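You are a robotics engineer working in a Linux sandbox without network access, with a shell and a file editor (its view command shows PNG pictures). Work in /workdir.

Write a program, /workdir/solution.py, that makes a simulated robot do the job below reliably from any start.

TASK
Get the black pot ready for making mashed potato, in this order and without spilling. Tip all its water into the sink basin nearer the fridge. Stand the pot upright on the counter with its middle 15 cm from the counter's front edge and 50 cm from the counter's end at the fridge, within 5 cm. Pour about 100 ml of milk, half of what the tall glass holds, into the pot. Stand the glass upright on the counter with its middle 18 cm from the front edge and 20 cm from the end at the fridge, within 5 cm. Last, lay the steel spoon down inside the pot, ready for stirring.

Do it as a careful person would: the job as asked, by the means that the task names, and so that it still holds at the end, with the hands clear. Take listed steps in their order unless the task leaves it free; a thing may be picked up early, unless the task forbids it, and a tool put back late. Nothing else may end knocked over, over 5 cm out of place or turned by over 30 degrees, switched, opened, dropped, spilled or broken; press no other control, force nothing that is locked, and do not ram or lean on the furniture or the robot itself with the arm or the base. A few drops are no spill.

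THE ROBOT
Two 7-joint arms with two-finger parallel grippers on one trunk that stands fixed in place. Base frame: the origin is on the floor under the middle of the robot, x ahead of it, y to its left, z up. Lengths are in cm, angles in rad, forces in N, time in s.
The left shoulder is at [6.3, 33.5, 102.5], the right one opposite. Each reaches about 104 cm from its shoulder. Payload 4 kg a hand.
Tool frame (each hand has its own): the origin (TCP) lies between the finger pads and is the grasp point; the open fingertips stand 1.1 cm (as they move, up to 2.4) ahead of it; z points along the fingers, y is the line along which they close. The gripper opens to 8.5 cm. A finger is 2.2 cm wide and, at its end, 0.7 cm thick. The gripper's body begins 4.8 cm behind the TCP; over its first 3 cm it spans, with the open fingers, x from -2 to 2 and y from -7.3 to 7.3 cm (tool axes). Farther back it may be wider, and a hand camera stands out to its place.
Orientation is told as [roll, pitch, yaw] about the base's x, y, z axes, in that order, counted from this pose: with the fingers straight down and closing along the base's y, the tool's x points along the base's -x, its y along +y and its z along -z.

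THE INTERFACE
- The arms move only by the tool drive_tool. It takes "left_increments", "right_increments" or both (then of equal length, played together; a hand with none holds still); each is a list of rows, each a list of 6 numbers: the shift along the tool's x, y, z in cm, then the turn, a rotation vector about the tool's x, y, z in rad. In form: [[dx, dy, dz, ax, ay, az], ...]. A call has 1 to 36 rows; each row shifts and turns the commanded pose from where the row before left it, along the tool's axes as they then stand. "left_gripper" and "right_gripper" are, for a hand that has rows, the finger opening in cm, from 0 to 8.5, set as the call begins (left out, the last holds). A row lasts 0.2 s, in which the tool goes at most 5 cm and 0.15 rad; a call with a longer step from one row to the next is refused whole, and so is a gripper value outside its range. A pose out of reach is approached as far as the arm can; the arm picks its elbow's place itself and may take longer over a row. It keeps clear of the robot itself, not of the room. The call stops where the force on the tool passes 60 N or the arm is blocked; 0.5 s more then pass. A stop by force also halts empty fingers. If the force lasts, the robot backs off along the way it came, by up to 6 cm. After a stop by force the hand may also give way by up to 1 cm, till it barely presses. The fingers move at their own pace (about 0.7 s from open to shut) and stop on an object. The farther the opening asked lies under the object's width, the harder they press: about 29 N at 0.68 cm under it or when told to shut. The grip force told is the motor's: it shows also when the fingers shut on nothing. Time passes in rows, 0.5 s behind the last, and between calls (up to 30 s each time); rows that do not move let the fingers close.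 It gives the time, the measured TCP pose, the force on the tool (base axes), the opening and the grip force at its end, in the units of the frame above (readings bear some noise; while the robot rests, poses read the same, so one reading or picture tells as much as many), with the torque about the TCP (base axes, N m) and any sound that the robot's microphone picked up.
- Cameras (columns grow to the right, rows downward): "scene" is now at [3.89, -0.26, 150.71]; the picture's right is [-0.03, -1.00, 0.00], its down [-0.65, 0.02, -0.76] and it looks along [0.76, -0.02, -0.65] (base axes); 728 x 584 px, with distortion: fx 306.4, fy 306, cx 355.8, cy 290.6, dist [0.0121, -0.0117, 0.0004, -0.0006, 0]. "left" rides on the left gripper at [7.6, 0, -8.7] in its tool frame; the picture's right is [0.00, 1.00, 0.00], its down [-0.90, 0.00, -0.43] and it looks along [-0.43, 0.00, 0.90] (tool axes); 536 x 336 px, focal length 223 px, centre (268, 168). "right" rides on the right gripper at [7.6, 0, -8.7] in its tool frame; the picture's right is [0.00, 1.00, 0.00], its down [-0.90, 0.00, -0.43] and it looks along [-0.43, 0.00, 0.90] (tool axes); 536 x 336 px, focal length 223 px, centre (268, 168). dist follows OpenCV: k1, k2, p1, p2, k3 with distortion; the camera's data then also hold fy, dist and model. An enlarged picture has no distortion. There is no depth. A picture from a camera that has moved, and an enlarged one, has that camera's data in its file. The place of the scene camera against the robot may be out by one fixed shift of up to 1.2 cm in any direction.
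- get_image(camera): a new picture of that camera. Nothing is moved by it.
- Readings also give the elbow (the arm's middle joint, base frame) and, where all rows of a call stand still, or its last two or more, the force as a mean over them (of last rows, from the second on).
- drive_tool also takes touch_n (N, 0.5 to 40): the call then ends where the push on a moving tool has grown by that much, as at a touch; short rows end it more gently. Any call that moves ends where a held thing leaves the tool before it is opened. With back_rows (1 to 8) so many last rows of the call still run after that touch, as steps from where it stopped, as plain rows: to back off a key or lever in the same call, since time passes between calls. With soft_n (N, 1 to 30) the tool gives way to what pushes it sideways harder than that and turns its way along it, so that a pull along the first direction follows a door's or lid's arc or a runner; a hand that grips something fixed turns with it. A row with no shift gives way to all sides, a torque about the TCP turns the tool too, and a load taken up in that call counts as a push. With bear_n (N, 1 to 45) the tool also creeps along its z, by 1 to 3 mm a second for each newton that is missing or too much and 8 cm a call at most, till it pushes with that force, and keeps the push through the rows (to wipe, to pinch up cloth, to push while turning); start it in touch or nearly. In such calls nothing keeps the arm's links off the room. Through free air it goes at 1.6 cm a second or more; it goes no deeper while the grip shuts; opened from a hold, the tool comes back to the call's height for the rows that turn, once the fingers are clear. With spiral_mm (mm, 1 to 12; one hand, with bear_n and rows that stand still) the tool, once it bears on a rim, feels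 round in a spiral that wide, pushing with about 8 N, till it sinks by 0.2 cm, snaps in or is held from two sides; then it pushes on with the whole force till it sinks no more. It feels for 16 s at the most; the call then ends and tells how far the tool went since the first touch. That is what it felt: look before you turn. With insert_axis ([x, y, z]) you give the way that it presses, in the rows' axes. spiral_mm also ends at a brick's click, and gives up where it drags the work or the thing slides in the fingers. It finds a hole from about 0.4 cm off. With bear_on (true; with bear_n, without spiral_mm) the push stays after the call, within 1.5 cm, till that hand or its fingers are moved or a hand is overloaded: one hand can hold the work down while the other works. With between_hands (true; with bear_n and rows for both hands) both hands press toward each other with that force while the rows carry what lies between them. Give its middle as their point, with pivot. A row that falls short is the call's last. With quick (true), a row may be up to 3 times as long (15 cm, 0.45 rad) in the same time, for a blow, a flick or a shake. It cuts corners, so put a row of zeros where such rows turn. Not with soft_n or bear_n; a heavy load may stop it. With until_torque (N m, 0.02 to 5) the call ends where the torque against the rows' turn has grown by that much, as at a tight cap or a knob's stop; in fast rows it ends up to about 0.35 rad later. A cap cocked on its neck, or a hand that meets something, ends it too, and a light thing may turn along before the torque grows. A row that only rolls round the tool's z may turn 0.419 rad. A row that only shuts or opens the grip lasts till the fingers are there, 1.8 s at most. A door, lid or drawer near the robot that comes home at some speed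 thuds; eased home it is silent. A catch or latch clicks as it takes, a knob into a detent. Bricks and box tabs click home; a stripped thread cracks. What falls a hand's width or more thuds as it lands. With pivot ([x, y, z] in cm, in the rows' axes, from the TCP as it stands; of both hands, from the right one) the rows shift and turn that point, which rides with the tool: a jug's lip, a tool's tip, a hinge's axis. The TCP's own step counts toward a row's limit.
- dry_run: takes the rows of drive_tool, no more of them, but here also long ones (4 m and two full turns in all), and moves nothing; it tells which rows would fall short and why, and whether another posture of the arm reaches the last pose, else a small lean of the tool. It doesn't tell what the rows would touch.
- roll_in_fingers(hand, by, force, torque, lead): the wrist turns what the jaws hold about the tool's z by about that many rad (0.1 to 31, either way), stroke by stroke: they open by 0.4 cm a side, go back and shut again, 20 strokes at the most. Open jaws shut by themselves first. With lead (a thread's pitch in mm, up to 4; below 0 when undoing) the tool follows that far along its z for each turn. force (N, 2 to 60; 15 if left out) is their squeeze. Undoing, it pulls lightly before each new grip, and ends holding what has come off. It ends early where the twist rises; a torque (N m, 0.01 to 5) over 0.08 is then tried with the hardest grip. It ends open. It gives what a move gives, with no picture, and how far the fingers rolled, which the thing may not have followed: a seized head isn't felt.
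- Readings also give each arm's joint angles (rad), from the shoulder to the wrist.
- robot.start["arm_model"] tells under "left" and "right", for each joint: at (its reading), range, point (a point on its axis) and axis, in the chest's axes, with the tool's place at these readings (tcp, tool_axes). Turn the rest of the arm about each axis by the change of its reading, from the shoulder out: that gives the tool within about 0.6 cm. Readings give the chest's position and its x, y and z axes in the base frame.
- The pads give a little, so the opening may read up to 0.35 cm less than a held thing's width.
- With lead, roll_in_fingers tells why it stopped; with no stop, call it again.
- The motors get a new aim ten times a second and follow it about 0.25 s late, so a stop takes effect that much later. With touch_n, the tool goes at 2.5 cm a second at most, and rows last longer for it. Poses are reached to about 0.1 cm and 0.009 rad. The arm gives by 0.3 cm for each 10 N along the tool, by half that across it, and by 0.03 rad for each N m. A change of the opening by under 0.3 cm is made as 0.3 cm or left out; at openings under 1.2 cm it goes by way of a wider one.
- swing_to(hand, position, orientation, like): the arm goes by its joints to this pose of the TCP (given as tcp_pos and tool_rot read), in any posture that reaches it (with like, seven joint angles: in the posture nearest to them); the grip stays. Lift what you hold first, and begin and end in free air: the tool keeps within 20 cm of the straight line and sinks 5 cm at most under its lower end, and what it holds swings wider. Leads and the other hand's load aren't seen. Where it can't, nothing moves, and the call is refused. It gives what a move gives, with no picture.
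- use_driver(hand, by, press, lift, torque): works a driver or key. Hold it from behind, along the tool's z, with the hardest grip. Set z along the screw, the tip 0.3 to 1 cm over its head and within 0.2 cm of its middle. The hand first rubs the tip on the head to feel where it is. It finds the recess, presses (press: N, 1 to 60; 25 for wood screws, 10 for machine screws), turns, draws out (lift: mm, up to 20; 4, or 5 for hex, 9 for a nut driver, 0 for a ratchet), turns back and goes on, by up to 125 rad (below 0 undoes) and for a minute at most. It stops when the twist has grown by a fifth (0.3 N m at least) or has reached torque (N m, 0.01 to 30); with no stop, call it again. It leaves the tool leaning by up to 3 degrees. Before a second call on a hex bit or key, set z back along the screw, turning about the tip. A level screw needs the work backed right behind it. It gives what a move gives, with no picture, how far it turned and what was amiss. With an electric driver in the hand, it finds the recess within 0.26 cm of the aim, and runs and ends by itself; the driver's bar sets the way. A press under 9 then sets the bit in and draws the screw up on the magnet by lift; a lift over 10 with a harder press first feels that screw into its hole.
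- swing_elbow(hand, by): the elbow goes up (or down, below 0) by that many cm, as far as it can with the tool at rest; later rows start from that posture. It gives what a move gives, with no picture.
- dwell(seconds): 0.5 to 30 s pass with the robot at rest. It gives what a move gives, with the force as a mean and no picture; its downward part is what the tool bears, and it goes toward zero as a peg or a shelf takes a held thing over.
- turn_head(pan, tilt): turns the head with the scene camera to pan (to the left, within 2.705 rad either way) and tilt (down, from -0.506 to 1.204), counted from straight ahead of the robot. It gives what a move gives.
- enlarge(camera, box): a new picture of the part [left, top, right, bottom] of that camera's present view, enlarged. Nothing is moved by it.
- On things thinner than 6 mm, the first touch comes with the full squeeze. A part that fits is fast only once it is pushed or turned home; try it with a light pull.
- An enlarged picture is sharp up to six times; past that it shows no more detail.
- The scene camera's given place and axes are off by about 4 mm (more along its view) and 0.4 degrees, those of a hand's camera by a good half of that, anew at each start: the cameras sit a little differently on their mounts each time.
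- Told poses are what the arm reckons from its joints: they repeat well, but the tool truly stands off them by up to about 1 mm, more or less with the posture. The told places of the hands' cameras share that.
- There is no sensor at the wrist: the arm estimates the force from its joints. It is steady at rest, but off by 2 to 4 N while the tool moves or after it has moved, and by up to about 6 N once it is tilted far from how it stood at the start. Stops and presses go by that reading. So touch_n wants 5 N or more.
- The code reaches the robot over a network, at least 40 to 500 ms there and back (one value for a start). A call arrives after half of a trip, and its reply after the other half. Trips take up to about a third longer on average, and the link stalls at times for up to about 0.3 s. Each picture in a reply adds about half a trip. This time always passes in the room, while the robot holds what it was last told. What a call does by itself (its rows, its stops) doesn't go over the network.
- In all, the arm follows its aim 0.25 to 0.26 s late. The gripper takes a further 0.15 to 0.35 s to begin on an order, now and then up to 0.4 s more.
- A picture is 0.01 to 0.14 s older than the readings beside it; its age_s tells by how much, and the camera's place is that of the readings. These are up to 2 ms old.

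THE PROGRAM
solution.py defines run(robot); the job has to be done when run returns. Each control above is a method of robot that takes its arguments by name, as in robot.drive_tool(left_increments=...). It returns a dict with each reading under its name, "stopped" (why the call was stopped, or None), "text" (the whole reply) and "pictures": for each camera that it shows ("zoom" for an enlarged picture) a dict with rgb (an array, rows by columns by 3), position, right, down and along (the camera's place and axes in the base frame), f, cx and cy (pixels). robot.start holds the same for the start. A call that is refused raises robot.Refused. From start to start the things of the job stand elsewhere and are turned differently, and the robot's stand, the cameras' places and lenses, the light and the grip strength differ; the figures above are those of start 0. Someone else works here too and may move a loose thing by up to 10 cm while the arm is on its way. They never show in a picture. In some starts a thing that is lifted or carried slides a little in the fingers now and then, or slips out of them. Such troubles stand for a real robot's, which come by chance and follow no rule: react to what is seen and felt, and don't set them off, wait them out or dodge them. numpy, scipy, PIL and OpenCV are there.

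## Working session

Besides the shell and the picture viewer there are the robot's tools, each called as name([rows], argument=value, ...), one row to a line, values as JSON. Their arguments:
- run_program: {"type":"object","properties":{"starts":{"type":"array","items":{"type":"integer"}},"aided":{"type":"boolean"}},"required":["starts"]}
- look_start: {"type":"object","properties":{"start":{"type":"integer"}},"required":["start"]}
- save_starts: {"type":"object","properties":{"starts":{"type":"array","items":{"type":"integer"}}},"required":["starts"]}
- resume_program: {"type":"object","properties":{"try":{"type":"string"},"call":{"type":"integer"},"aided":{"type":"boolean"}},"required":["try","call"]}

Start 0 reads:
t: 0.0
left_tcp_pos: [34.86, 14.23, 122.89]
left_tool_rot: [0.002, 0.0, 0.0]
left_ft_force: [0.0, 0.0, 0.0]
left_moment: [0.0, 0.0, 0.0]
left_gripper_width: 8.53
left_grasp_force: 0.1
left_joint angles: [0.51, 0.11, -0.075, 1.154, 0.01, 1.88, 2.559]
left_elbow: [10.18, 31.19, 144.3]
right_tcp_pos: [32.38, -19.15, 122.86]
right_tool_rot: [0.0, 0.0, -0.003]
right_ft_force: [0.0, 0.0, 0.0]
right_moment: [0.0, 0.0, 0.0]
right_gripper_width: 8.53
right_grasp_force: 0.1
right_joint angles: [0.511, -0.005, 0.033, 1.278, 0.0, 1.871, 2.66]
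right_elbow: [6.09, -33.6, 144.59]
chest position: [-0.01, -0.02, 102.49]
chest axes: [[1.0, -0.0004, 0.0], [0.0004, 1.0, 0.0], [0.0, 0.0, 1.0]]
head pan, tilt: [-0.028, 0.703]
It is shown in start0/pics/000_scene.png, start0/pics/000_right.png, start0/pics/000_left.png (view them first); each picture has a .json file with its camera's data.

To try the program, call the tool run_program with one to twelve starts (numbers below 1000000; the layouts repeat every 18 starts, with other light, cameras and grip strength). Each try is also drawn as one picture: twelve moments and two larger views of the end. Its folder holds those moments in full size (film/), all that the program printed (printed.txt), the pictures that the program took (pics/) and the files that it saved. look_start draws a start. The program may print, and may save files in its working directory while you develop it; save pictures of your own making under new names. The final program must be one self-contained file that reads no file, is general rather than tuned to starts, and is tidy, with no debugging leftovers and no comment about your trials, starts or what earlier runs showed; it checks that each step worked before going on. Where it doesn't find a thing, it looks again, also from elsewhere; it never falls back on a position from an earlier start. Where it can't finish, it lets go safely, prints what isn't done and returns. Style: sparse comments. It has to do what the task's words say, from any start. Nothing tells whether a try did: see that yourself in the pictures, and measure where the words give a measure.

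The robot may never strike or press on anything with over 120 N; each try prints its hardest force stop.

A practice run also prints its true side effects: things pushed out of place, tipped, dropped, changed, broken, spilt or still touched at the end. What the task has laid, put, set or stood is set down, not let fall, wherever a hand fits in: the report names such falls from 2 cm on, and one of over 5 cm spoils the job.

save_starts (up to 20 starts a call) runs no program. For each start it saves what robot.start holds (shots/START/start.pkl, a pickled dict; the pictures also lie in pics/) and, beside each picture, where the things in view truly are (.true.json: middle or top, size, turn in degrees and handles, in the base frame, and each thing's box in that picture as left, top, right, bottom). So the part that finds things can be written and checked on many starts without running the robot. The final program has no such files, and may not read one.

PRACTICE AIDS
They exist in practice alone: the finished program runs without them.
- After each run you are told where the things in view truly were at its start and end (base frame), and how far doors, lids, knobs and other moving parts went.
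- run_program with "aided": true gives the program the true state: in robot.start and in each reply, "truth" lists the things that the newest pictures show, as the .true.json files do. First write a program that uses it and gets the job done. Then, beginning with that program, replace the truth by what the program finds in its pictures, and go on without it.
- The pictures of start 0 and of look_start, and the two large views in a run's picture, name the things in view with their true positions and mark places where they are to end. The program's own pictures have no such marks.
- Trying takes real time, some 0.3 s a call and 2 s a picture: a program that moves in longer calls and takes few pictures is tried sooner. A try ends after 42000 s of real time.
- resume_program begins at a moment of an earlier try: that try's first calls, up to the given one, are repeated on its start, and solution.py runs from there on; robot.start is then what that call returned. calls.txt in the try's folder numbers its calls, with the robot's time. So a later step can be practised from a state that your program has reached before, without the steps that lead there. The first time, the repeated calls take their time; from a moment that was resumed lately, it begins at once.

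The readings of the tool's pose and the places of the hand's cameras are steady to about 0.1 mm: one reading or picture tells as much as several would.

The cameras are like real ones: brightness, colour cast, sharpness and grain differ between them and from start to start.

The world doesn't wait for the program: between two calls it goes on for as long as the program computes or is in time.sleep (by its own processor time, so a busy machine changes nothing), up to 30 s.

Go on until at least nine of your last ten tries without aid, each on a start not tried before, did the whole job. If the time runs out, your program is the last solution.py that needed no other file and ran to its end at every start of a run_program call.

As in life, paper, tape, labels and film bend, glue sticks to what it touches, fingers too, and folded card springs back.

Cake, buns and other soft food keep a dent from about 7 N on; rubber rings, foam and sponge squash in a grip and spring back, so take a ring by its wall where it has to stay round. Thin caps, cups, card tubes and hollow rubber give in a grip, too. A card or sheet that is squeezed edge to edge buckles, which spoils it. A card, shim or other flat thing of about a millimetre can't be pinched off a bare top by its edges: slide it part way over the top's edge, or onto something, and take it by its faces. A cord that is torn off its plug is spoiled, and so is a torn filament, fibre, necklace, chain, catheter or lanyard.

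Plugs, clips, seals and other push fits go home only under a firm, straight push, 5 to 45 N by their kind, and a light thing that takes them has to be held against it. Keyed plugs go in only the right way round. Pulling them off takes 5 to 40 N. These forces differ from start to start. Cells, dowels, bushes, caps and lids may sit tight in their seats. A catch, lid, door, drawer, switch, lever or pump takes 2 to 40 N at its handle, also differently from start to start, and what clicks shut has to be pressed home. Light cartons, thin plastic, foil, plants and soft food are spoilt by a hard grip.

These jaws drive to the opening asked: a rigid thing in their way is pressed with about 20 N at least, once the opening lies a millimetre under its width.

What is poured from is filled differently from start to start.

```bash
cd /workdir; ls -laR . | head -50; cat start0/pics/*.json; nproc; python3 -V
```

```text
.:
total 16
drwxr-xr-x  4 agent agent 4096 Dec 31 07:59 .
drwxr-xr-x 22 root  root  4096 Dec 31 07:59 ..
drwxr-xr-x  2 agent agent 4096 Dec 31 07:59 pics
drwxr-xr-x  3 agent agent 4096 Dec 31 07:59 start0

./pics:
total 8
drwxr-xr-x 2 agent agent 4096 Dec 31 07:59 .
drwxr-xr-x 4 agent agent 4096 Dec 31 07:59 ..

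./start0:
total 12
drwxr-xr-x 3 agent agent 4096 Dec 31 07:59 .
drwxr-xr-x 4 agent agent 4096 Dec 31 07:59 ..
drwxr-xr-x 2 agent agent 4096 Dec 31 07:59 pics

./start0/pics:
total 1172
drwxr-xr-x 2 agent agent   4096 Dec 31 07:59 .
drwxr-xr-x 3 agent agent   4096 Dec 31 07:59 ..
-rw-r--r-- 1 agent agent    192 Jan  1  1970 000_left.json
-rw-r--r-- 1 agent agent 250050 Jan  1  1970 000_left.png
-rw-r--r-- 1 agent agent    192 Jan  1  1970 000_right.json
-rw-r--r-- 1 agent agent 280555 Jan  1  1970 000_right.png
-rw-r--r-- 1 agent agent    275 Jan  1  1970 000_scene.json
-rw-r--r-- 1 agent agent 641757 Jan  1  1970 000_scene.png
{"position": [27.26, 14.21, 131.6], "right": [0.0008, 1.0, 0.0022], "down": [0.9027, -0.0016, 0.4301], "along": [0.4301, 0.0016, -0.9027], "f": 222.8, "cx": 268.0, "cy": 168.0, "age_s": 0.028}{"position": [24.84, -19.2, 131.47], "right": [0.0022, 1.0, 0.0006], "down": [0.903, -0.0023, 0.4296], "along": [0.4296, -0.0005, -0.903], "f": 222.8, "cx": 268.0, "cy": 168.0, "age_s": 0.042}{"position": [3.89, -0.26, 150.71], "right": [-0.0283, -0.9996, 0.0], "down": [-0.6463, 0.0183, -0.7629], "along": [0.7626, -0.0216, -0.6465], "f": 306.4, "cx": 355.8, "cy": 290.6, "fy": 306.0, "dist": [0.0121, -0.0117, 0.0004, -0.0006, 0], "model": "radial", "age_s": 0.042}2
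Python 3.13.15
```

View /workdir/start0/pics/000_scene.png

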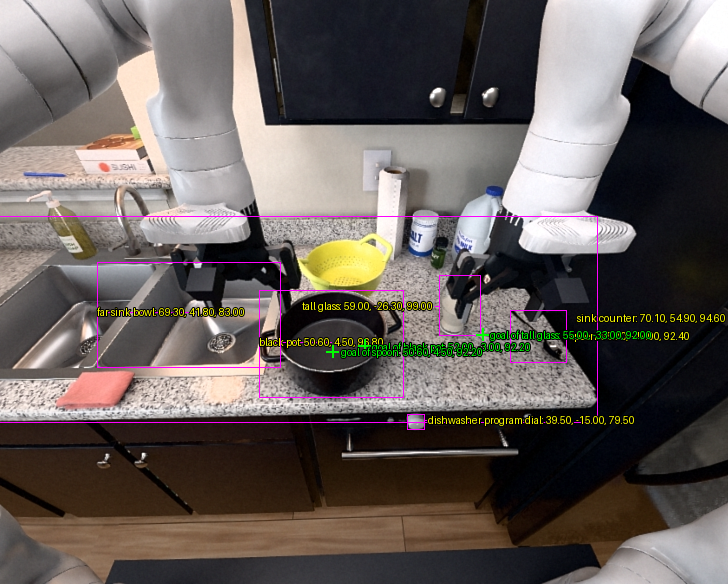

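View /workdir/start0/pics/000_right.png

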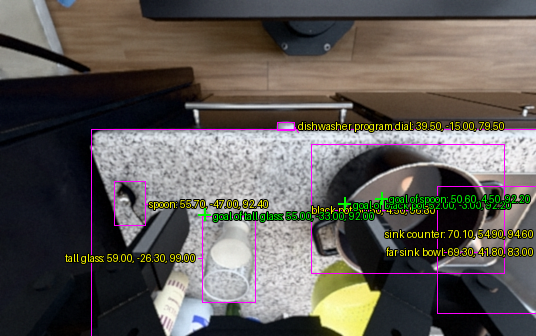

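View /workdir/start0/pics/000_left.png

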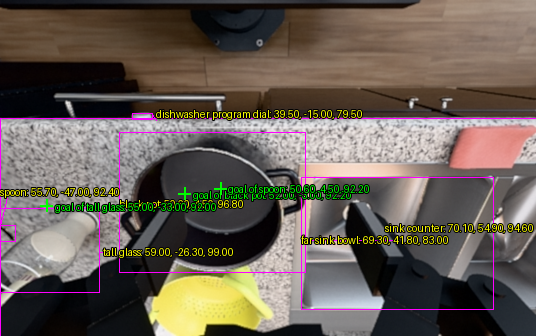

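save_starts(starts=[0,1,2,3,4,5,6,7,8,9,10,11,12,13,14,15,16,17])

```text
shots/0: start.pkl, pics/000_scene.true.json, pics/000_right.true.json, pics/000_left.true.json
shots/1: start.pkl, pics/000_scene.true.json, pics/000_right.true.json, pics/000_left.true.json
shots/2: start.pkl, pics/000_scene.true.json, pics/000_right.true.json, pics/000_left.true.json
shots/3: start.pkl, pics/000_scene.true.json, pics/000_right.true.json, pics/000_left.true.json
shots/4: start.pkl, pics/000_scene.true.json, pics/000_right.true.json, pics/000_left.true.json
shots/5: start.pkl, pics/000_scene.true.json, pics/000_right.true.json, pics/000_left.true.json
shots/6: start.pkl, pics/000_scene.true.json, pics/000_right.true.json, pics/000_left.true.json
shots/7: start.pkl, pics/000_scene.true.json, pics/000_right.true.json, pics/000_left.true.json
shots/8: start.pkl, pics/000_scene.true.json, pics/000_right.true.json, pics/000_left.true.json
shots/9: start.pkl, pics/000_scene.true.json, pics/000_right.true.json, pics/000_left.true.json
shots/10: start.pkl, pics/000_scene.true.json, pics/000_right.true.json, pics/000_left.true.json
shots/11: start.pkl, pics/000_scene.true.json, pics/000_right.true.json, pics/000_left.true.json
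shots/12: start.pkl, pics/000_scene.true.json, pics/000_right.true.json, pics/000_left.true.json
shots/13: start.pkl, pics/000_scene.true.json, pics/000_right.true.json, pics/000_left.true.json
shots/14: start.pkl, pics/000_scene.true.json, pics/000_right.true.json, pics/000_left.true.json
shots/15: start.pkl, pics/000_scene.true.json, pics/000_right.true.json, pics/000_left.true.json
shots/16: start.pkl, pics/000_scene.true.json, pics/000_right.true.json, pics/000_left.true.json
shots/17: start.pkl, pics/000_scene.true.json, pics/000_right.true.json, pics/000_left.true.json
```

```bash
cd /workdir; ls shots/0 shots/0/pics; cat shots/0/pics/000_scene.true.json; echo; python3 -c "
import pickle
d=pickle.load(open('shots/0/start.pkl','rb'))
for k,v in d.items():
    if k=='pictures':
        for c,p in v.items():
            print(c,{a:(b if a!='rgb' else b.shape) for a,b in p.items()})
    else: print(k,':',v)
"
```

```text
shots/0:
pics
start.pkl

shots/0/pics:
000_left.json
000_left.png
000_left.true.json
000_right.json
000_right.png
000_right.true.json
000_scene.json
000_scene.png
000_scene.true.json
{"time_s": 0.0, "things": [{"name": "black pot", "centre": [50.6, 4.5, 96.8], "size": [24.6, 32.9, 10.6], "yaw": -163.0, "tilt": 0, "foot_top_z": [91.5, 102.1], "handles": [[46.2, 19.0, 100.2], [55.0, -10.1, 100.2]], "box": [259, 290, 403, 397]}, {"name": "far sink bowl", "centre": [69.3, 41.8, 83.0], "size": [44.0, 39.0, 17.5], "yaw": 180.0, "tilt": 0, "foot_top_z": [74.2, 91.7], "box": [97, 262, 280, 367]}, {"name": "sink counter", "centre": [70.1, 54.9, 94.6], "size": [65.8, 215.8, 14.3], "yaw": 180.0, "tilt": 0, "foot_top_z": [87.5, 101.8], "box": [-34, 216, 597, 422]}, {"name": "tall glass", "centre": [59.0, -26.3, 99.0], "size": [9.2, 9.0, 15.0], "yaw": 55.0, "tilt":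 0, "foot_top_z": [91.5, 106.5], "box": [439, 275, 480, 335]}, {"name": "counter beside the fridge", "top": [57.0, -31.0, 91.5], "size": [34.0, 38.0], "yaw": 180.0}, {"name": "spoon", "centre": [55.7, -47.0, 92.4], "size": [18.9, 3.9, 1.8], "yaw": -168.0, "tilt": 0, "foot_top_z": [91.5, 93.3], "handles": [[58.3, -46.4, 92.3]], "box": [510, 310, 566, 362]}, {"name": "dishwasher program dial", "centre": [39.5, -15.0, 79.5], "handles": [[39.2, -15.0, 79.5]], "moves": "turns", "axis": [1.0, 0.0, 0.0], "pivot": [40.6, -15.0, 79.5], "now": 0.0, "shut_open": [0.0, 240.0], "box": [407, 414, 424, 429]}]}
stopped : None
text : t: 0.0
left_tcp_pos: [34.86, 14.23, 122.89]
left_tool_rot: [0.002, 0.0, 0.0]
left_ft_force: [0.0, 0.0, 0.0]
left_moment: [0.0, 0.0, 0.0]
left_gripper_width: 8.53
left_grasp_force: 0.1
left_joint angles: [0.51, 0.11, -0.075, 1.154, 0.01, 1.88, 2.559]
left_elbow: [10.18, 31.19, 144.3]
right_tcp_pos: [32.38, -19.15, 122.86]
right_tool_rot: [0.0, 0.0, -0.003]
right_ft_force: [0.0, 0.0, 0.0]
right_moment: [0.0, 0.0, 0.0]
right_gripper_width: 8.53
right_grasp_force: 0.1
right_joint angles: [0.511, -0.005, 0.033, 1.278, 0.0, 1.871, 2.66]
right_elbow: [6.09, -33.6, 144.59]
chest position: [-0.01, -0.02, 102.49]
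chest axes: [[1.0, -0.0004, 0.0], [0.0004, 1.0, 0.0], [0.0, 0.0, 1.0]]
head pan, tilt: [-0.028, 0.703]
t : 0.0
left_tcp_pos : [34.86, 14.23, 122.89]
left_tool_rot : [0.002, 0.0, 0.0]
left_ft_force : [0.0, 0.0, 0.0]
left_moment : [0.0, 0.0, 0.0]
left_gripper_width : 8.53
left_grasp_force : 0.1
left_joint angles : [0.51, 0.11, -0.075, 1.154, 0.01, 1.88, 2.559]
left_elbow : [10.18, 31.19, 144.3]
right_tcp_pos : [32.38, -19.15, 122.86]
right_tool_rot : [0.0, 0.0, -0.003]
right_ft_force : [0.0, 0.0, 0.0]
right_moment : [0.0, 0.0, 0.0]
right_gripper_width : 8.53
right_grasp_force : 0.1
right_joint angles : [0.511, -0.005, 0.033, 1.278, 0.0, 1.871, 2.66]
right_elbow : [6.09, -33.6, 144.59]
chest position : [-0.01, -0.02, 102.49]
chest axes : [[1.0, -0.0004, 0.0], [0.0004, 1.0, 0.0], [0.0, 0.0, 1.0]]
head pan, tilt : [-0.028, 0.703]
scene {'position': array([  3.89,  -0.26, 150.71]), 'right': array([-0.0283, -0.9996,  0.    ]), 'down': array([-0.6463,  0.0183, -0.7629]), 'along': array([ 0.7626, -0.0216, -0.6465]), 'f': 306.4, 'cx': 355.8, 'cy': 290.6, 'fy': 306.0, 'dist': array([ 0.0121, -0.0117,  0.0004, -0.0006,  0.    ]), 'model': 'radial', 'age_s': 0.042, 'rgb': (584, 728, 3)}
right {'position': array([ 24.84, -19.2 , 131.47]), 'right': array([2.2e-03, 1.0e+00, 6.0e-04]), 'down': array([ 0.903 , -0.0023,  0.4296]), 'along': array([ 4.296e-01, -5.000e-04, -9.030e-01]), 'f': 222.8, 'cx': 268.0, 'cy': 168.0, 'age_s': 0.042, 'rgb': (336, 536, 3)}
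left {'position': array([ 27.26,  14.21, 131.6 ]), 'right': array([8.0e-04, 1.0e+00, 2.2e-03]), 'down': array([ 0.9027, -0.0016,  0.4301]), 'along': array([ 0.4301,  0.0016, -0.9027]), 'f': 222.8, 'cx': 268.0, 'cy': 168.0, 'age_s': 0.028, 'rgb': (336, 536, 3)}
arm_model : {'left': {'at': [0.51051, 0.10926, -0.0754, 1.15384, 0.0096, 1.87937, 2.55935], 'range': [[-3.05433, 3.05433], [-2.19911, 2.19911], [-3.05433, 3.05433], [0.03491, 2.53073], [-3.05433, 3.05433], [-2.04204, 2.04204], [-3.05433, 3.05433]], 'point': [[6.0, 33.0, -12.84], [6.26, 33.47, 0.0], [8.58, 32.9, 20.91], [10.23, 31.25, 41.83], [26.46, 19.79, 48.15], [34.88, 14.22, 51.36], [34.87, 14.22, 34.62]], 'axis': [[0.0, 0.0, -1.0], [0.4886, 0.8725, 0.0], [0.0952, -0.0533, 0.994], [0.5525, 0.8335, -0.0082], [0.7957, -0.5244, 0.3031], [0.5501, 0.8351, 0.0009], [-0.0001, 0.0012, -1.0]], 'slides': [False, False, False, False, False, False, False], 'tcp': [34.87, 14.24, 20.41], 'tool_axes': [[-1.0, 0.0002, 0.0001], [0.0002, 1.0, 0.0012], [-0.0001, 0.0012, -1.0]]}, 'right': {'at': [0.51208, -0.00541, 0.03264, 1.27741, 0.00017, 1.87047, 2.66006], 'range': [[-3.05433, 3.05433], [-2.19911, 2.19911], [-3.05433, 3.05433], [0.03491, 2.53073], [-3.05433, 3.05433], [-2.04204, 2.04204], [-3.05433, 3.05433]], 'point': [[6.0, -33.0, -12.84], [6.26, -33.47, 0.0], [6.48, -34.08, 21.04], [6.08, -33.57, 42.08], [23.46, -23.82, 48.21], [32.44, -19.13, 51.33], [32.42, -19.13, 34.58]], 'axis': [[0.0, 0.0, 1.0], [-0.4899, 0.8718, 0.0], [0.0047, 0.0027, -1.0], [-0.4612, 0.8873, 0.0002], [-0.848, -0.4407, -0.2944], [-0.4612, 0.8873, -0.0001], [0.0007, 0.0004, 1.0]], 'slides': [False, False, False, False, False, False, False], 'tcp': [32.41, -19.13, 20.38], 'tool_axes': [[-1.0, 0.0023, 0.0007], [0.0023, 1.0, -0.0004], [-0.0007, -0.0004,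 -1.0]]}}
```

```bash
cd /workdir; python3 -c "
import json,pickle
for s in range(18):
    T={}
    for c in ['scene','left','right']:
        for t in json.load(open(f'shots/{s}/pics/000_{c}.true.json'))['things']: T[t['name']]=t
    d=pickle.load(open(f'shots/{s}/start.pkl','rb'))
    print(s, d['left_tcp_pos'],d['right_tcp_pos'],d['head pan, tilt'],d['chest position'])
    for n,t in T.items():
        if 'dial' in n: continue
        print('   ',n,{k:v for k,v in t.items() if k not in('name','box','tilt')})
"
python3 -c "
from PIL import Image
for k in range(3):
    W=Image.new('RGB',(728*3,584*2))
    for i in range(6):
        W.paste(Image.open(f'/workdir/shots/{k*6+i}/pics/000_scene.png'),(728*(i%3),584*(i//3)))
    W.save(f'/tmp/m{k}.png')
"
```

```text
0 [34.86, 14.23, 122.89] [32.38, -19.15, 122.86] [-0.028, 0.703] [-0.01, -0.02, 102.49]
    black pot {'centre': [50.6, 4.5, 96.8], 'size': [24.6, 32.9, 10.6], 'yaw': -163.0, 'foot_top_z': [91.5, 102.1], 'handles': [[46.2, 19.0, 100.2], [55.0, -10.1, 100.2]]}
    far sink bowl {'centre': [69.3, 41.8, 83.0], 'size': [44.0, 39.0, 17.5], 'yaw': 180.0, 'foot_top_z': [74.2, 91.7]}
    sink counter {'centre': [70.1, 54.9, 94.6], 'size': [65.8, 215.8, 14.3], 'yaw': 180.0, 'foot_top_z': [87.5, 101.8]}
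    tall glass {'centre': [59.0, -26.3, 99.0], 'size': [9.2, 9.0, 15.0], 'yaw': 55.0, 'foot_top_z': [91.5, 106.5]}
    counter beside the fridge {'top': [57.0, -31.0, 91.5], 'size': [34.0, 38.0], 'yaw': 180.0}
    spoon {'centre': [55.7, -47.0, 92.4], 'size': [18.9, 3.9, 1.8], 'yaw': -168.0, 'foot_top_z': [91.5, 93.3], 'handles': [[58.3, -46.4, 92.3]]}
1 [36.25, 10.04, 122.9] [33.87, -16.53, 122.9] [0.003, 0.855] [0.02, -0.01, 102.47]
    black pot {'centre': [50.6, 4.5, 96.8], 'size': [24.6, 32.9, 10.6], 'yaw': -163.0, 'foot_top_z': [91.5, 102.1], 'handles': [[46.2, 19.0, 100.2], [55.0, -10.1, 100.2]]}
    far sink bowl {'centre': [69.3, 41.8, 83.0], 'size': [44.0, 39.0, 17.5], 'yaw': 180.0, 'foot_top_z': [74.2, 91.7]}
    sink counter {'centre': [70.1, 54.9, 94.6], 'size': [65.8, 215.8, 14.3], 'yaw': 180.0, 'foot_top_z': [87.5, 101.8]}
    tall glass {'centre': [43.2, -24.8, 99.0], 'size': [9.2, 9.0, 15.0], 'yaw': -73.0, 'foot_top_z': [91.5, 106.5]}
    counter beside the fridge {'top': [57.0, -31.0, 91.5], 'size': [34.0, 38.0], 'yaw': 180.0}
    spoon {'centre': [54.6, -47.4, 92.4], 'size': [18.9, 3.9, 1.8], 'yaw': -151.0, 'foot_top_z': [91.5, 93.3], 'handles': [[56.9, -46.1, 92.3]]}
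2 [35.55, 12.21, 122.9] [34.66, -14.64, 122.9] [0.0, 0.852] [-0.01, 0.01, 102.49]
    black pot {'centre': [55.6, 4.5, 96.8], 'size': [24.6, 32.9, 10.6], 'yaw': -163.0, 'foot_top_z': [91.5, 102.1], 'handles': [[51.2, 19.0, 100.2], [60.0, -10.1, 100.2]]}
    far sink bowl {'centre': [74.3, 41.8, 83.0], 'size': [44.0, 39.0, 17.5], 'yaw': 180.0, 'foot_top_z': [74.2, 91.7]}
    sink counter {'centre': [75.1, 54.9, 94.6], 'size': [65.8, 215.8, 14.3], 'yaw': 180.0, 'foot_top_z': [87.5, 101.8]}
    tall glass {'centre': [71.1, -27.2, 99.0], 'size': [9.2, 9.0, 15.0], 'yaw': 124.0, 'foot_top_z': [91.5, 106.5]}
    counter beside the fridge {'top': [62.0, -31.0, 91.5], 'size': [34.0, 38.0], 'yaw': 180.0}
    spoon {'centre': [51.6, -48.0, 92.4], 'size': [18.9, 3.9, 1.8], 'yaw': 159.0, 'foot_top_z': [91.5, 93.3], 'handles': [[54.0, -49.0, 92.3]]}
3 [35.41, 12.61, 122.91] [33.72, -16.54, 122.92] [0.058, 0.909] [0.03, -0.0, 102.47]
    black pot {'centre': [45.6, 9.5, 96.8], 'size': [24.6, 32.9, 10.6], 'yaw': -163.0, 'foot_top_z': [91.5, 102.1], 'handles': [[41.2, 24.0, 100.2], [50.0, -5.1, 100.2]]}
    far sink bowl {'centre': [64.3, 46.8, 83.0], 'size': [44.0, 39.0, 17.5], 'yaw': 180.0, 'foot_top_z': [74.2, 91.7]}
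    sink counter {'centre': [65.1, 59.9, 94.6], 'size': [65.8, 215.8, 14.3], 'yaw': 180.0, 'foot_top_z': [87.5, 101.8]}
    tall glass {'centre': [54.5, -19.7, 99.0], 'size': [9.2, 9.0, 15.0], 'yaw': -140.0, 'foot_top_z': [91.5, 106.5]}
    counter beside the fridge {'top': [52.0, -26.0, 91.5], 'size': [34.0, 38.0], 'yaw': 180.0}
    spoon {'centre': [53.8, -42.3, 92.4], 'size': [18.9, 3.9, 1.8], 'yaw': -162.0, 'foot_top_z': [91.5, 93.3], 'handles': [[56.3, -41.5, 92.3]]}
    colander {'centre': [70.3, 6.5, 98.5], 'size': [22.8, 28.1, 14.0], 'yaw': -148.0, 'foot_top_z': [91.5, 105.5], 'handles': [[63.5, 17.3, 104.3], [77.1, -4.4, 104.3]]}
4 [34.89, 14.07, 122.89] [31.49, -20.45, 125.47] [-0.037, 0.803] [0.0, -0.01, 102.49]
    black pot {'centre': [45.6, 4.5, 96.8], 'size': [24.6, 32.9, 10.6], 'yaw': -163.0, 'foot_top_z': [91.5, 102.1], 'handles': [[41.2, 19.0, 100.2], [50.0, -10.1, 100.2]]}
    far sink bowl {'centre': [64.3, 41.8, 83.0], 'size': [44.0, 39.0, 17.5], 'yaw': 180.0, 'foot_top_z': [74.2, 91.7]}
    sink counter {'centre': [65.1, 54.9, 94.6], 'size': [65.8, 215.8, 14.3], 'yaw': 180.0, 'foot_top_z': [87.5, 101.8]}
    tall glass {'centre': [67.3, -31.7, 99.0], 'size': [9.2, 9.0, 15.0], 'yaw': -82.0, 'foot_top_z': [91.5, 106.5]}
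    counter beside the fridge {'top': [52.0, -31.0, 91.5], 'size': [34.0, 38.0], 'yaw': 180.0}
    spoon {'centre': [55.8, -45.1, 92.4], 'size': [18.9, 3.9, 1.8], 'yaw': -10.0, 'foot_top_z': [91.5, 93.3], 'handles': [[53.2, -44.7, 92.3]]}
5 [35.28, 13.14, 122.92] [31.01, -21.36, 122.83] [-0.026, 0.89] [0.01, -0.0, 102.48]
    black pot {'centre': [50.6, 4.5, 96.8], 'size': [24.6, 32.9, 10.6], 'yaw': -163.0, 'foot_top_z': [91.5, 102.1], 'handles': [[46.2, 19.0, 100.2], [55.0, -10.0, 100.2]]}
    far sink bowl {'centre': [69.2, 41.8, 83.0], 'size': [44.0, 39.0, 17.5], 'yaw': -180.0, 'foot_top_z': [74.2, 91.7]}
    sink counter {'centre': [70.1, 54.9, 94.6], 'size': [65.8, 215.8, 14.3], 'yaw': -180.0, 'foot_top_z': [87.5, 101.8]}
    tall glass {'centre': [45.1, -28.2, 99.0], 'size': [9.2, 9.0, 15.0], 'yaw': -42.0, 'foot_top_z': [91.5, 106.5]}
    counter beside the fridge {'top': [57.0, -31.0, 91.5], 'size': [34.0, 38.0], 'yaw': -180.0}
    spoon {'centre': [50.5, -49.5, 92.4], 'size': [18.9, 3.9, 1.8], 'yaw': -179.0, 'foot_top_z': [91.5, 93.3], 'handles': [[53.1, -49.4, 92.3]]}
6 [35.32, 13.06, 122.89] [33.2, -17.74, 126.2] [-0.023, 0.812] [-0.0, -0.0, 102.48]
    black pot {'centre': [55.6, 4.5, 96.8], 'size': [24.6, 32.9, 10.6], 'yaw': -163.0, 'foot_top_z': [91.5, 102.1], 'handles': [[51.2, 19.0, 100.2], [60.0, -10.1, 100.2]]}
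    far sink bowl {'centre': [74.3, 41.8, 83.0], 'size': [44.0, 39.0, 17.5], 'yaw': 180.0, 'foot_top_z': [74.2, 91.7]}
    sink counter {'centre': [75.1, 54.9, 94.6], 'size': [65.8, 215.8, 14.3], 'yaw': 180.0, 'foot_top_z': [87.5, 101.8]}
    tall glass {'centre': [67.7, -37.1, 99.0], 'size': [9.2, 9.0, 15.0], 'yaw': 73.0, 'foot_top_z': [91.5, 106.5]}
    counter beside the fridge {'top': [62.0, -31.0, 91.5], 'size': [34.0, 38.0], 'yaw': 180.0}
    spoon {'centre': [47.4, -39.2, 92.4], 'size': [18.9, 3.9, 1.8], 'yaw': 71.0, 'foot_top_z': [91.5, 93.3], 'handles': [[46.5, -41.7, 92.3]]}
7 [36.88, 7.33, 122.92] [33.61, -16.83, 122.9] [-0.005, 0.819] [-0.01, 0.01, 102.48]
    black pot {'centre': [45.6, 4.5, 96.8], 'size': [24.6, 32.9, 10.6], 'yaw': -163.0, 'foot_top_z': [91.5, 102.1], 'handles': [[41.2, 19.0, 100.2], [50.0, -10.1, 100.2]]}
    far sink bowl {'centre': [64.3, 41.8, 83.0], 'size': [44.0, 39.0, 17.5], 'yaw': 180.0, 'foot_top_z': [74.2, 91.7]}
    sink counter {'centre': [65.1, 54.9, 94.6], 'size': [65.8, 215.8, 14.3], 'yaw': 180.0, 'foot_top_z': [87.5, 101.8]}
    tall glass {'centre': [41.5, -30.9, 99.0], 'size': [9.2, 9.0, 15.0], 'yaw': -179.0, 'foot_top_z': [91.5, 106.5]}
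    counter beside the fridge {'top': [52.0, -31.0, 91.5], 'size': [34.0, 38.0], 'yaw': 180.0}
    spoon {'centre': [55.2, -44.1, 92.4], 'size': [18.9, 3.9, 1.8], 'yaw': -162.0, 'foot_top_z': [91.5, 93.3], 'handles': [[57.7, -43.3, 92.3]]}
    colander {'centre': [70.3, 1.5, 98.5], 'size': [22.8, 28.1, 14.0], 'yaw': -148.0, 'foot_top_z': [91.5, 105.5], 'handles': [[63.5, 12.3, 104.3], [77.1, -9.4, 104.3]]}
    dishwasher power button {'centre': [35.4, -9.0, 78.9], 'handles': [[35.2, -9.0, 78.9]], 'moves': 'slides', 'axis': [1.0, 0.0, 0.0], 'now': -0.0, 'shut_open': [0.0, 0.2]}
8 [35.53, 12.33, 122.94] [31.97, -19.86, 122.92] [-0.038, 0.892] [-0.0, 0.0, 102.47]
    black pot {'centre': [45.6, 4.5, 96.8], 'size': [24.6, 32.9, 10.6], 'yaw': -163.0, 'foot_top_z': [91.5, 102.1], 'handles': [[41.2, 19.0, 100.2], [50.0, -10.1, 100.2]]}
    far sink bowl {'centre': [64.3, 41.8, 83.0], 'size': [44.0, 39.0, 17.5], 'yaw': 180.0, 'foot_top_z': [74.2, 91.7]}
    sink counter {'centre': [65.1, 54.9, 94.6], 'size': [65.8, 215.8, 14.3], 'yaw': 180.0, 'foot_top_z': [87.5, 101.8]}
    tall glass {'centre': [41.8, -23.3, 99.0], 'size': [9.2, 9.0, 15.0], 'yaw': -158.0, 'foot_top_z': [91.5, 106.5]}
    counter beside the fridge {'top': [52.0, -31.0, 91.5], 'size': [34.0, 38.0], 'yaw': 180.0}
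    spoon {'centre': [43.6, -43.3, 92.4], 'size': [18.9, 3.9, 1.8], 'yaw': 4.0, 'foot_top_z': [91.5, 93.3], 'handles': [[41.0, -43.5, 92.3]]}
    colander {'centre': [70.3, 1.5, 98.5], 'size': [22.8, 28.1, 14.0], 'yaw': -148.0, 'foot_top_z': [91.5, 105.5], 'handles': [[63.5, 12.3, 104.3], [77.1, -9.4, 104.3]]}
9 [35.82, 11.39, 122.87] [32.14, -19.5, 122.91] [-0.016, 0.831] [-0.0, -0.0, 102.49]
    black pot {'centre': [50.6, 4.5, 96.8], 'size': [24.6, 32.9, 10.6], 'yaw': -163.0, 'foot_top_z': [91.5, 102.1], 'handles': [[46.2, 19.0, 100.2], [55.0, -10.1, 100.2]]}
    far sink bowl {'centre': [69.3, 41.8, 83.0], 'size': [44.0, 39.0, 17.5], 'yaw': 180.0, 'foot_top_z': [74.2, 91.7]}
    sink counter {'centre': [70.1, 54.9, 94.6], 'size': [65.8, 215.8, 14.3], 'yaw': 180.0, 'foot_top_z': [87.5, 101.8]}
    tall glass {'centre': [68.2, -28.7, 99.0], 'size': [9.2, 9.0, 15.0], 'yaw': 32.0, 'foot_top_z': [91.5, 106.5]}
    counter beside the fridge {'top': [57.0, -31.0, 91.5], 'size': [34.0, 38.0], 'yaw': 180.0}
    spoon {'centre': [56.7, -47.0, 92.4], 'size': [18.9, 3.9, 1.8], 'yaw': 177.0, 'foot_top_z': [91.5, 93.3], 'handles': [[59.3, -47.1, 92.3]]}
10 [36.57, 8.98, 122.93] [34.18, -15.76, 122.93] [-0.003, 0.792] [0.0, 0.0, 102.48]
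    black pot {'centre': [55.6, 4.5, 96.8], 'size': [24.6, 32.9, 10.6], 'yaw': -163.0, 'foot_top_z': [91.5, 102.1], 'handles': [[51.2, 19.0, 100.2], [60.0, -10.1, 100.2]]}
    far sink bowl {'centre': [74.3, 41.8, 83.0], 'size': [44.0, 39.0, 17.5], 'yaw': 180.0, 'foot_top_z': [74.2, 91.7]}
    sink counter {'centre': [75.1, 54.9, 94.6], 'size': [65.8, 215.8, 14.3], 'yaw': 180.0, 'foot_top_z': [87.5, 101.8]}
    tall glass {'centre': [51.0, -30.1, 99.0], 'size': [9.2, 9.0, 15.0], 'yaw': 45.0, 'foot_top_z': [91.5, 106.5]}
    counter beside the fridge {'top': [62.0, -31.0, 91.5], 'size': [34.0, 38.0], 'yaw': 180.0}
    spoon {'centre': [57.9, -47.8, 92.4], 'size': [18.9, 3.9, 1.8], 'yaw': 13.0, 'foot_top_z': [91.5, 93.3], 'handles': [[55.3, -48.4, 92.3]]}
11 [35.53, 12.37, 122.9] [34.64, -14.74, 122.89] [-0.019, 0.969] [0.0, -0.0, 102.48]
    black pot {'centre': [50.6, 4.5, 96.8], 'size': [24.6, 32.9, 10.6], 'yaw': -163.0, 'foot_top_z': [91.5, 102.1], 'handles': [[46.2, 19.0, 100.2], [55.0, -10.1, 100.2]]}
    far sink bowl {'centre': [69.3, 41.8, 83.0], 'size': [44.0, 39.0, 17.5], 'yaw': 180.0, 'foot_top_z': [74.2, 91.7]}
    sink counter {'centre': [70.1, 54.9, 94.6], 'size': [65.8, 215.8, 14.3], 'yaw': 180.0, 'foot_top_z': [87.5, 101.8]}
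    tall glass {'centre': [41.9, -23.3, 99.0], 'size': [9.2, 9.0, 15.0], 'yaw': -111.0, 'foot_top_z': [91.5, 106.5]}
    counter beside the fridge {'top': [57.0, -31.0, 91.5], 'size': [34.0, 38.0], 'yaw': 180.0}
    spoon {'centre': [57.2, -47.2, 92.4], 'size': [18.9, 3.9, 1.8], 'yaw': -36.0, 'foot_top_z': [91.5, 93.3], 'handles': [[55.0, -45.7, 92.3]]}
    dishwasher power button {'centre': [40.4, -9.0, 78.9], 'handles': [[40.2, -9.0, 78.9]], 'moves': 'slides', 'axis': [1.0, 0.0, 0.0], 'now': -0.0, 'shut_open': [0.0, 0.2]}
12 [34.67, 14.56, 122.89] [34.7, -14.44, 125.91] [-0.012, 0.712] [-0.02, 0.01, 102.46]
    black pot {'centre': [50.6, 4.5, 96.8], 'size': [24.6, 32.9, 10.6], 'yaw': -163.0, 'foot_top_z': [91.5, 102.1], 'handles': [[46.2, 19.0, 100.2], [55.0, -10.1, 100.2]]}
    far sink bowl {'centre': [69.3, 41.8, 83.0], 'size': [44.0, 39.0, 17.5], 'yaw': 180.0, 'foot_top_z': [74.2, 91.7]}
    sink counter {'centre': [70.1, 54.9, 94.6], 'size': [65.8, 215.8, 14.3], 'yaw': 180.0, 'foot_top_z': [87.5, 101.8]}
    tall glass {'centre': [62.3, -27.0, 99.0], 'size': [9.2, 9.0, 15.0], 'yaw': 91.0, 'foot_top_z': [91.5, 106.5]}
    counter beside the fridge {'top': [57.0, -31.0, 91.5], 'size': [34.0, 38.0], 'yaw': 180.0}
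    spoon {'centre': [45.6, -42.7, 92.4], 'size': [18.9, 3.9, 1.8], 'yaw': 93.0, 'foot_top_z': [91.5, 93.3], 'handles': [[45.8, -45.3, 92.3]]}
13 [35.82, 11.49, 122.9] [33.39, -17.37, 122.88] [-0.009, 0.969] [-0.01, 0.01, 102.47]
    black pot {'centre': [45.6, 4.5, 96.8], 'size': [24.6, 32.9, 10.6], 'yaw': -163.0, 'foot_top_z': [91.5, 102.1], 'handles': [[41.2, 19.0, 100.2], [50.0, -10.1, 100.2]]}
    far sink bowl {'centre': [64.3, 41.8, 83.0], 'size': [44.0, 39.0, 17.5], 'yaw': 180.0, 'foot_top_z': [74.2, 91.7]}
    sink counter {'centre': [65.1, 54.9, 94.6], 'size': [65.8, 215.8, 14.3], 'yaw': 180.0, 'foot_top_z': [87.5, 101.8]}
    tall glass {'centre': [58.9, -25.7, 99.0], 'size': [9.2, 9.0, 15.0], 'yaw': -83.0, 'foot_top_z': [91.5, 106.5]}
    counter beside the fridge {'top': [52.0, -31.0, 91.5], 'size': [34.0, 38.0], 'yaw': 180.0}
    spoon {'centre': [40.3, -47.5, 92.4], 'size': [18.9, 3.9, 1.8], 'yaw': 146.0, 'foot_top_z': [91.5, 93.3], 'handles': [[42.5, -49.0, 92.3]]}
    colander {'centre': [70.3, 1.5, 98.5], 'size': [22.8, 28.1, 14.0], 'yaw': -148.0, 'foot_top_z': [91.5, 105.5], 'handles': [[63.5, 12.3, 104.3], [77.1, -9.4, 104.3]]}
    dishwasher power button {'centre': [35.4, -9.0, 78.9], 'handles': [[35.2, -9.0, 78.9]], 'moves': 'slides', 'axis': [1.0, 0.0, 0.0], 'now': -0.0, 'shut_open': [0.0, 0.2]}
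14 [36.52, 9.11, 122.89] [31.92, -19.85, 122.97] [0.002, 0.733] [-0.01, 0.01, 102.46]
    black pot {'centre': [50.6, 4.5, 96.8], 'size': [24.6, 32.9, 10.6], 'yaw': -163.0, 'foot_top_z': [91.5, 102.1], 'handles': [[46.2, 19.0, 100.2], [55.0, -10.1, 100.2]]}
    far sink bowl {'centre': [69.3, 41.8, 83.0], 'size': [44.0, 39.0, 17.5], 'yaw': 180.0, 'foot_top_z': [74.2, 91.7]}
    sink counter {'centre': [70.1, 54.9, 94.6], 'size': [65.8, 215.8, 14.3], 'yaw': 180.0, 'foot_top_z': [87.5, 101.8]}
    tall glass {'centre': [50.5, -26.2, 99.0], 'size': [9.2, 9.0, 15.0], 'yaw': 22.0, 'foot_top_z': [91.5, 106.5]}
    spoon {'centre': [67.0, -34.3, 92.4], 'size': [18.9, 3.9, 1.8], 'yaw': 86.0, 'foot_top_z': [91.5, 93.3], 'handles': [[66.8, -37.0, 92.3]]}
15 [34.74, 14.38, 122.86] [33.56, -17.05, 122.89] [0.028, 0.97] [0.03, -0.0, 102.47]
    black pot {'centre': [45.6, 9.5, 96.8], 'size': [24.6, 32.9, 10.6], 'yaw': -163.0, 'foot_top_z': [91.5, 102.1], 'handles': [[41.2, 24.0, 100.2], [50.0, -5.1, 100.2]]}
    far sink bowl {'centre': [64.3, 46.8, 83.0], 'size': [44.0, 39.0, 17.5], 'yaw': 180.0, 'foot_top_z': [74.2, 91.7]}
    sink counter {'centre': [65.1, 59.9, 94.6], 'size': [65.8, 215.8, 14.3], 'yaw': 180.0, 'foot_top_z': [87.5, 101.8]}
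    tall glass {'centre': [47.1, -19.1, 99.0], 'size': [9.2, 9.0, 15.0], 'yaw': -33.0, 'foot_top_z': [91.5, 106.5]}
    counter beside the fridge {'top': [52.0, -26.0, 91.5], 'size': [34.0, 38.0], 'yaw': 180.0}
    spoon {'centre': [50.4, -40.0, 92.4], 'size': [18.9, 3.9, 1.8], 'yaw': -7.0, 'foot_top_z': [91.5, 93.3], 'handles': [[47.8, -39.7, 92.3]]}
    colander {'centre': [70.3, 6.5, 98.5], 'size': [22.8, 28.1, 14.0], 'yaw': -148.0, 'foot_top_z': [91.5, 105.5], 'handles': [[63.5, 17.3, 104.3], [77.1, -4.4, 104.3]]}
16 [35.19, 13.36, 122.88] [34.12, -15.84, 122.85] [-0.028, 0.735] [-0.0, 0.0, 102.47]
    black pot {'centre': [50.6, 4.5, 96.8], 'size': [24.6, 32.9, 10.6], 'yaw': -163.0, 'foot_top_z': [91.5, 102.1], 'handles': [[46.2, 19.0, 100.2], [55.0, -10.1, 100.2]]}
    far sink bowl {'centre': [69.3, 41.8, 83.0], 'size': [44.0, 39.0, 17.5], 'yaw': 180.0, 'foot_top_z': [74.2, 91.7]}
    sink counter {'centre': [70.1, 54.9, 94.6], 'size': [65.8, 215.8, 14.3], 'yaw': 180.0, 'foot_top_z': [87.5, 101.8]}
    tall glass {'centre': [65.1, -29.1, 99.0], 'size': [9.2, 9.0, 15.0], 'yaw': -35.0, 'foot_top_z': [91.5, 106.5]}
    counter beside the fridge {'top': [57.0, -31.0, 91.5], 'size': [34.0, 38.0], 'yaw': 180.0}
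    spoon {'centre': [53.0, -50.5, 92.4], 'size': [18.9, 3.9, 1.8], 'yaw': 7.0, 'foot_top_z': [91.5, 93.3], 'handles': [[50.4, -50.8, 92.3]]}
    dishwasher power button {'centre': [40.4, -9.0, 78.9], 'handles': [[40.2, -9.0, 78.9]], 'moves': 'slides', 'axis': [1.0, 0.0, 0.0], 'now': -0.0, 'shut_open': [0.0, 0.2]}
17 [35.74, 11.81, 122.9] [33.33, -17.35, 122.89] [-0.047, 0.874] [-0.01, -0.01, 102.49]
    black pot {'centre': [50.6, 4.5, 96.8], 'size': [24.6, 32.9, 10.6], 'yaw': -163.0, 'foot_top_z': [91.5, 102.1], 'handles': [[46.2, 19.0, 100.2], [55.0, -10.1, 100.2]]}
    far sink bowl {'centre': [69.3, 41.8, 83.0], 'size': [44.0, 39.0, 17.5], 'yaw': 180.0, 'foot_top_z': [74.2, 91.7]}
    sink counter {'centre': [70.1, 54.9, 94.6], 'size': [65.8, 215.8, 14.3], 'yaw': 180.0, 'foot_top_z': [87.5, 101.8]}
    tall glass {'centre': [41.7, -30.6, 99.0], 'size': [9.2, 9.0, 15.0], 'yaw': -56.0, 'foot_top_z': [91.5, 106.5]}
    counter beside the fridge {'top': [57.0, -31.0, 91.5], 'size': [34.0, 38.0], 'yaw': 180.0}
    spoon {'centre': [46.1, -49.2, 92.4], 'size': [18.9, 3.9, 1.8], 'yaw': 158.0, 'foot_top_z': [91.5, 93.3], 'handles': [[48.5, -50.2, 92.3]]}
```

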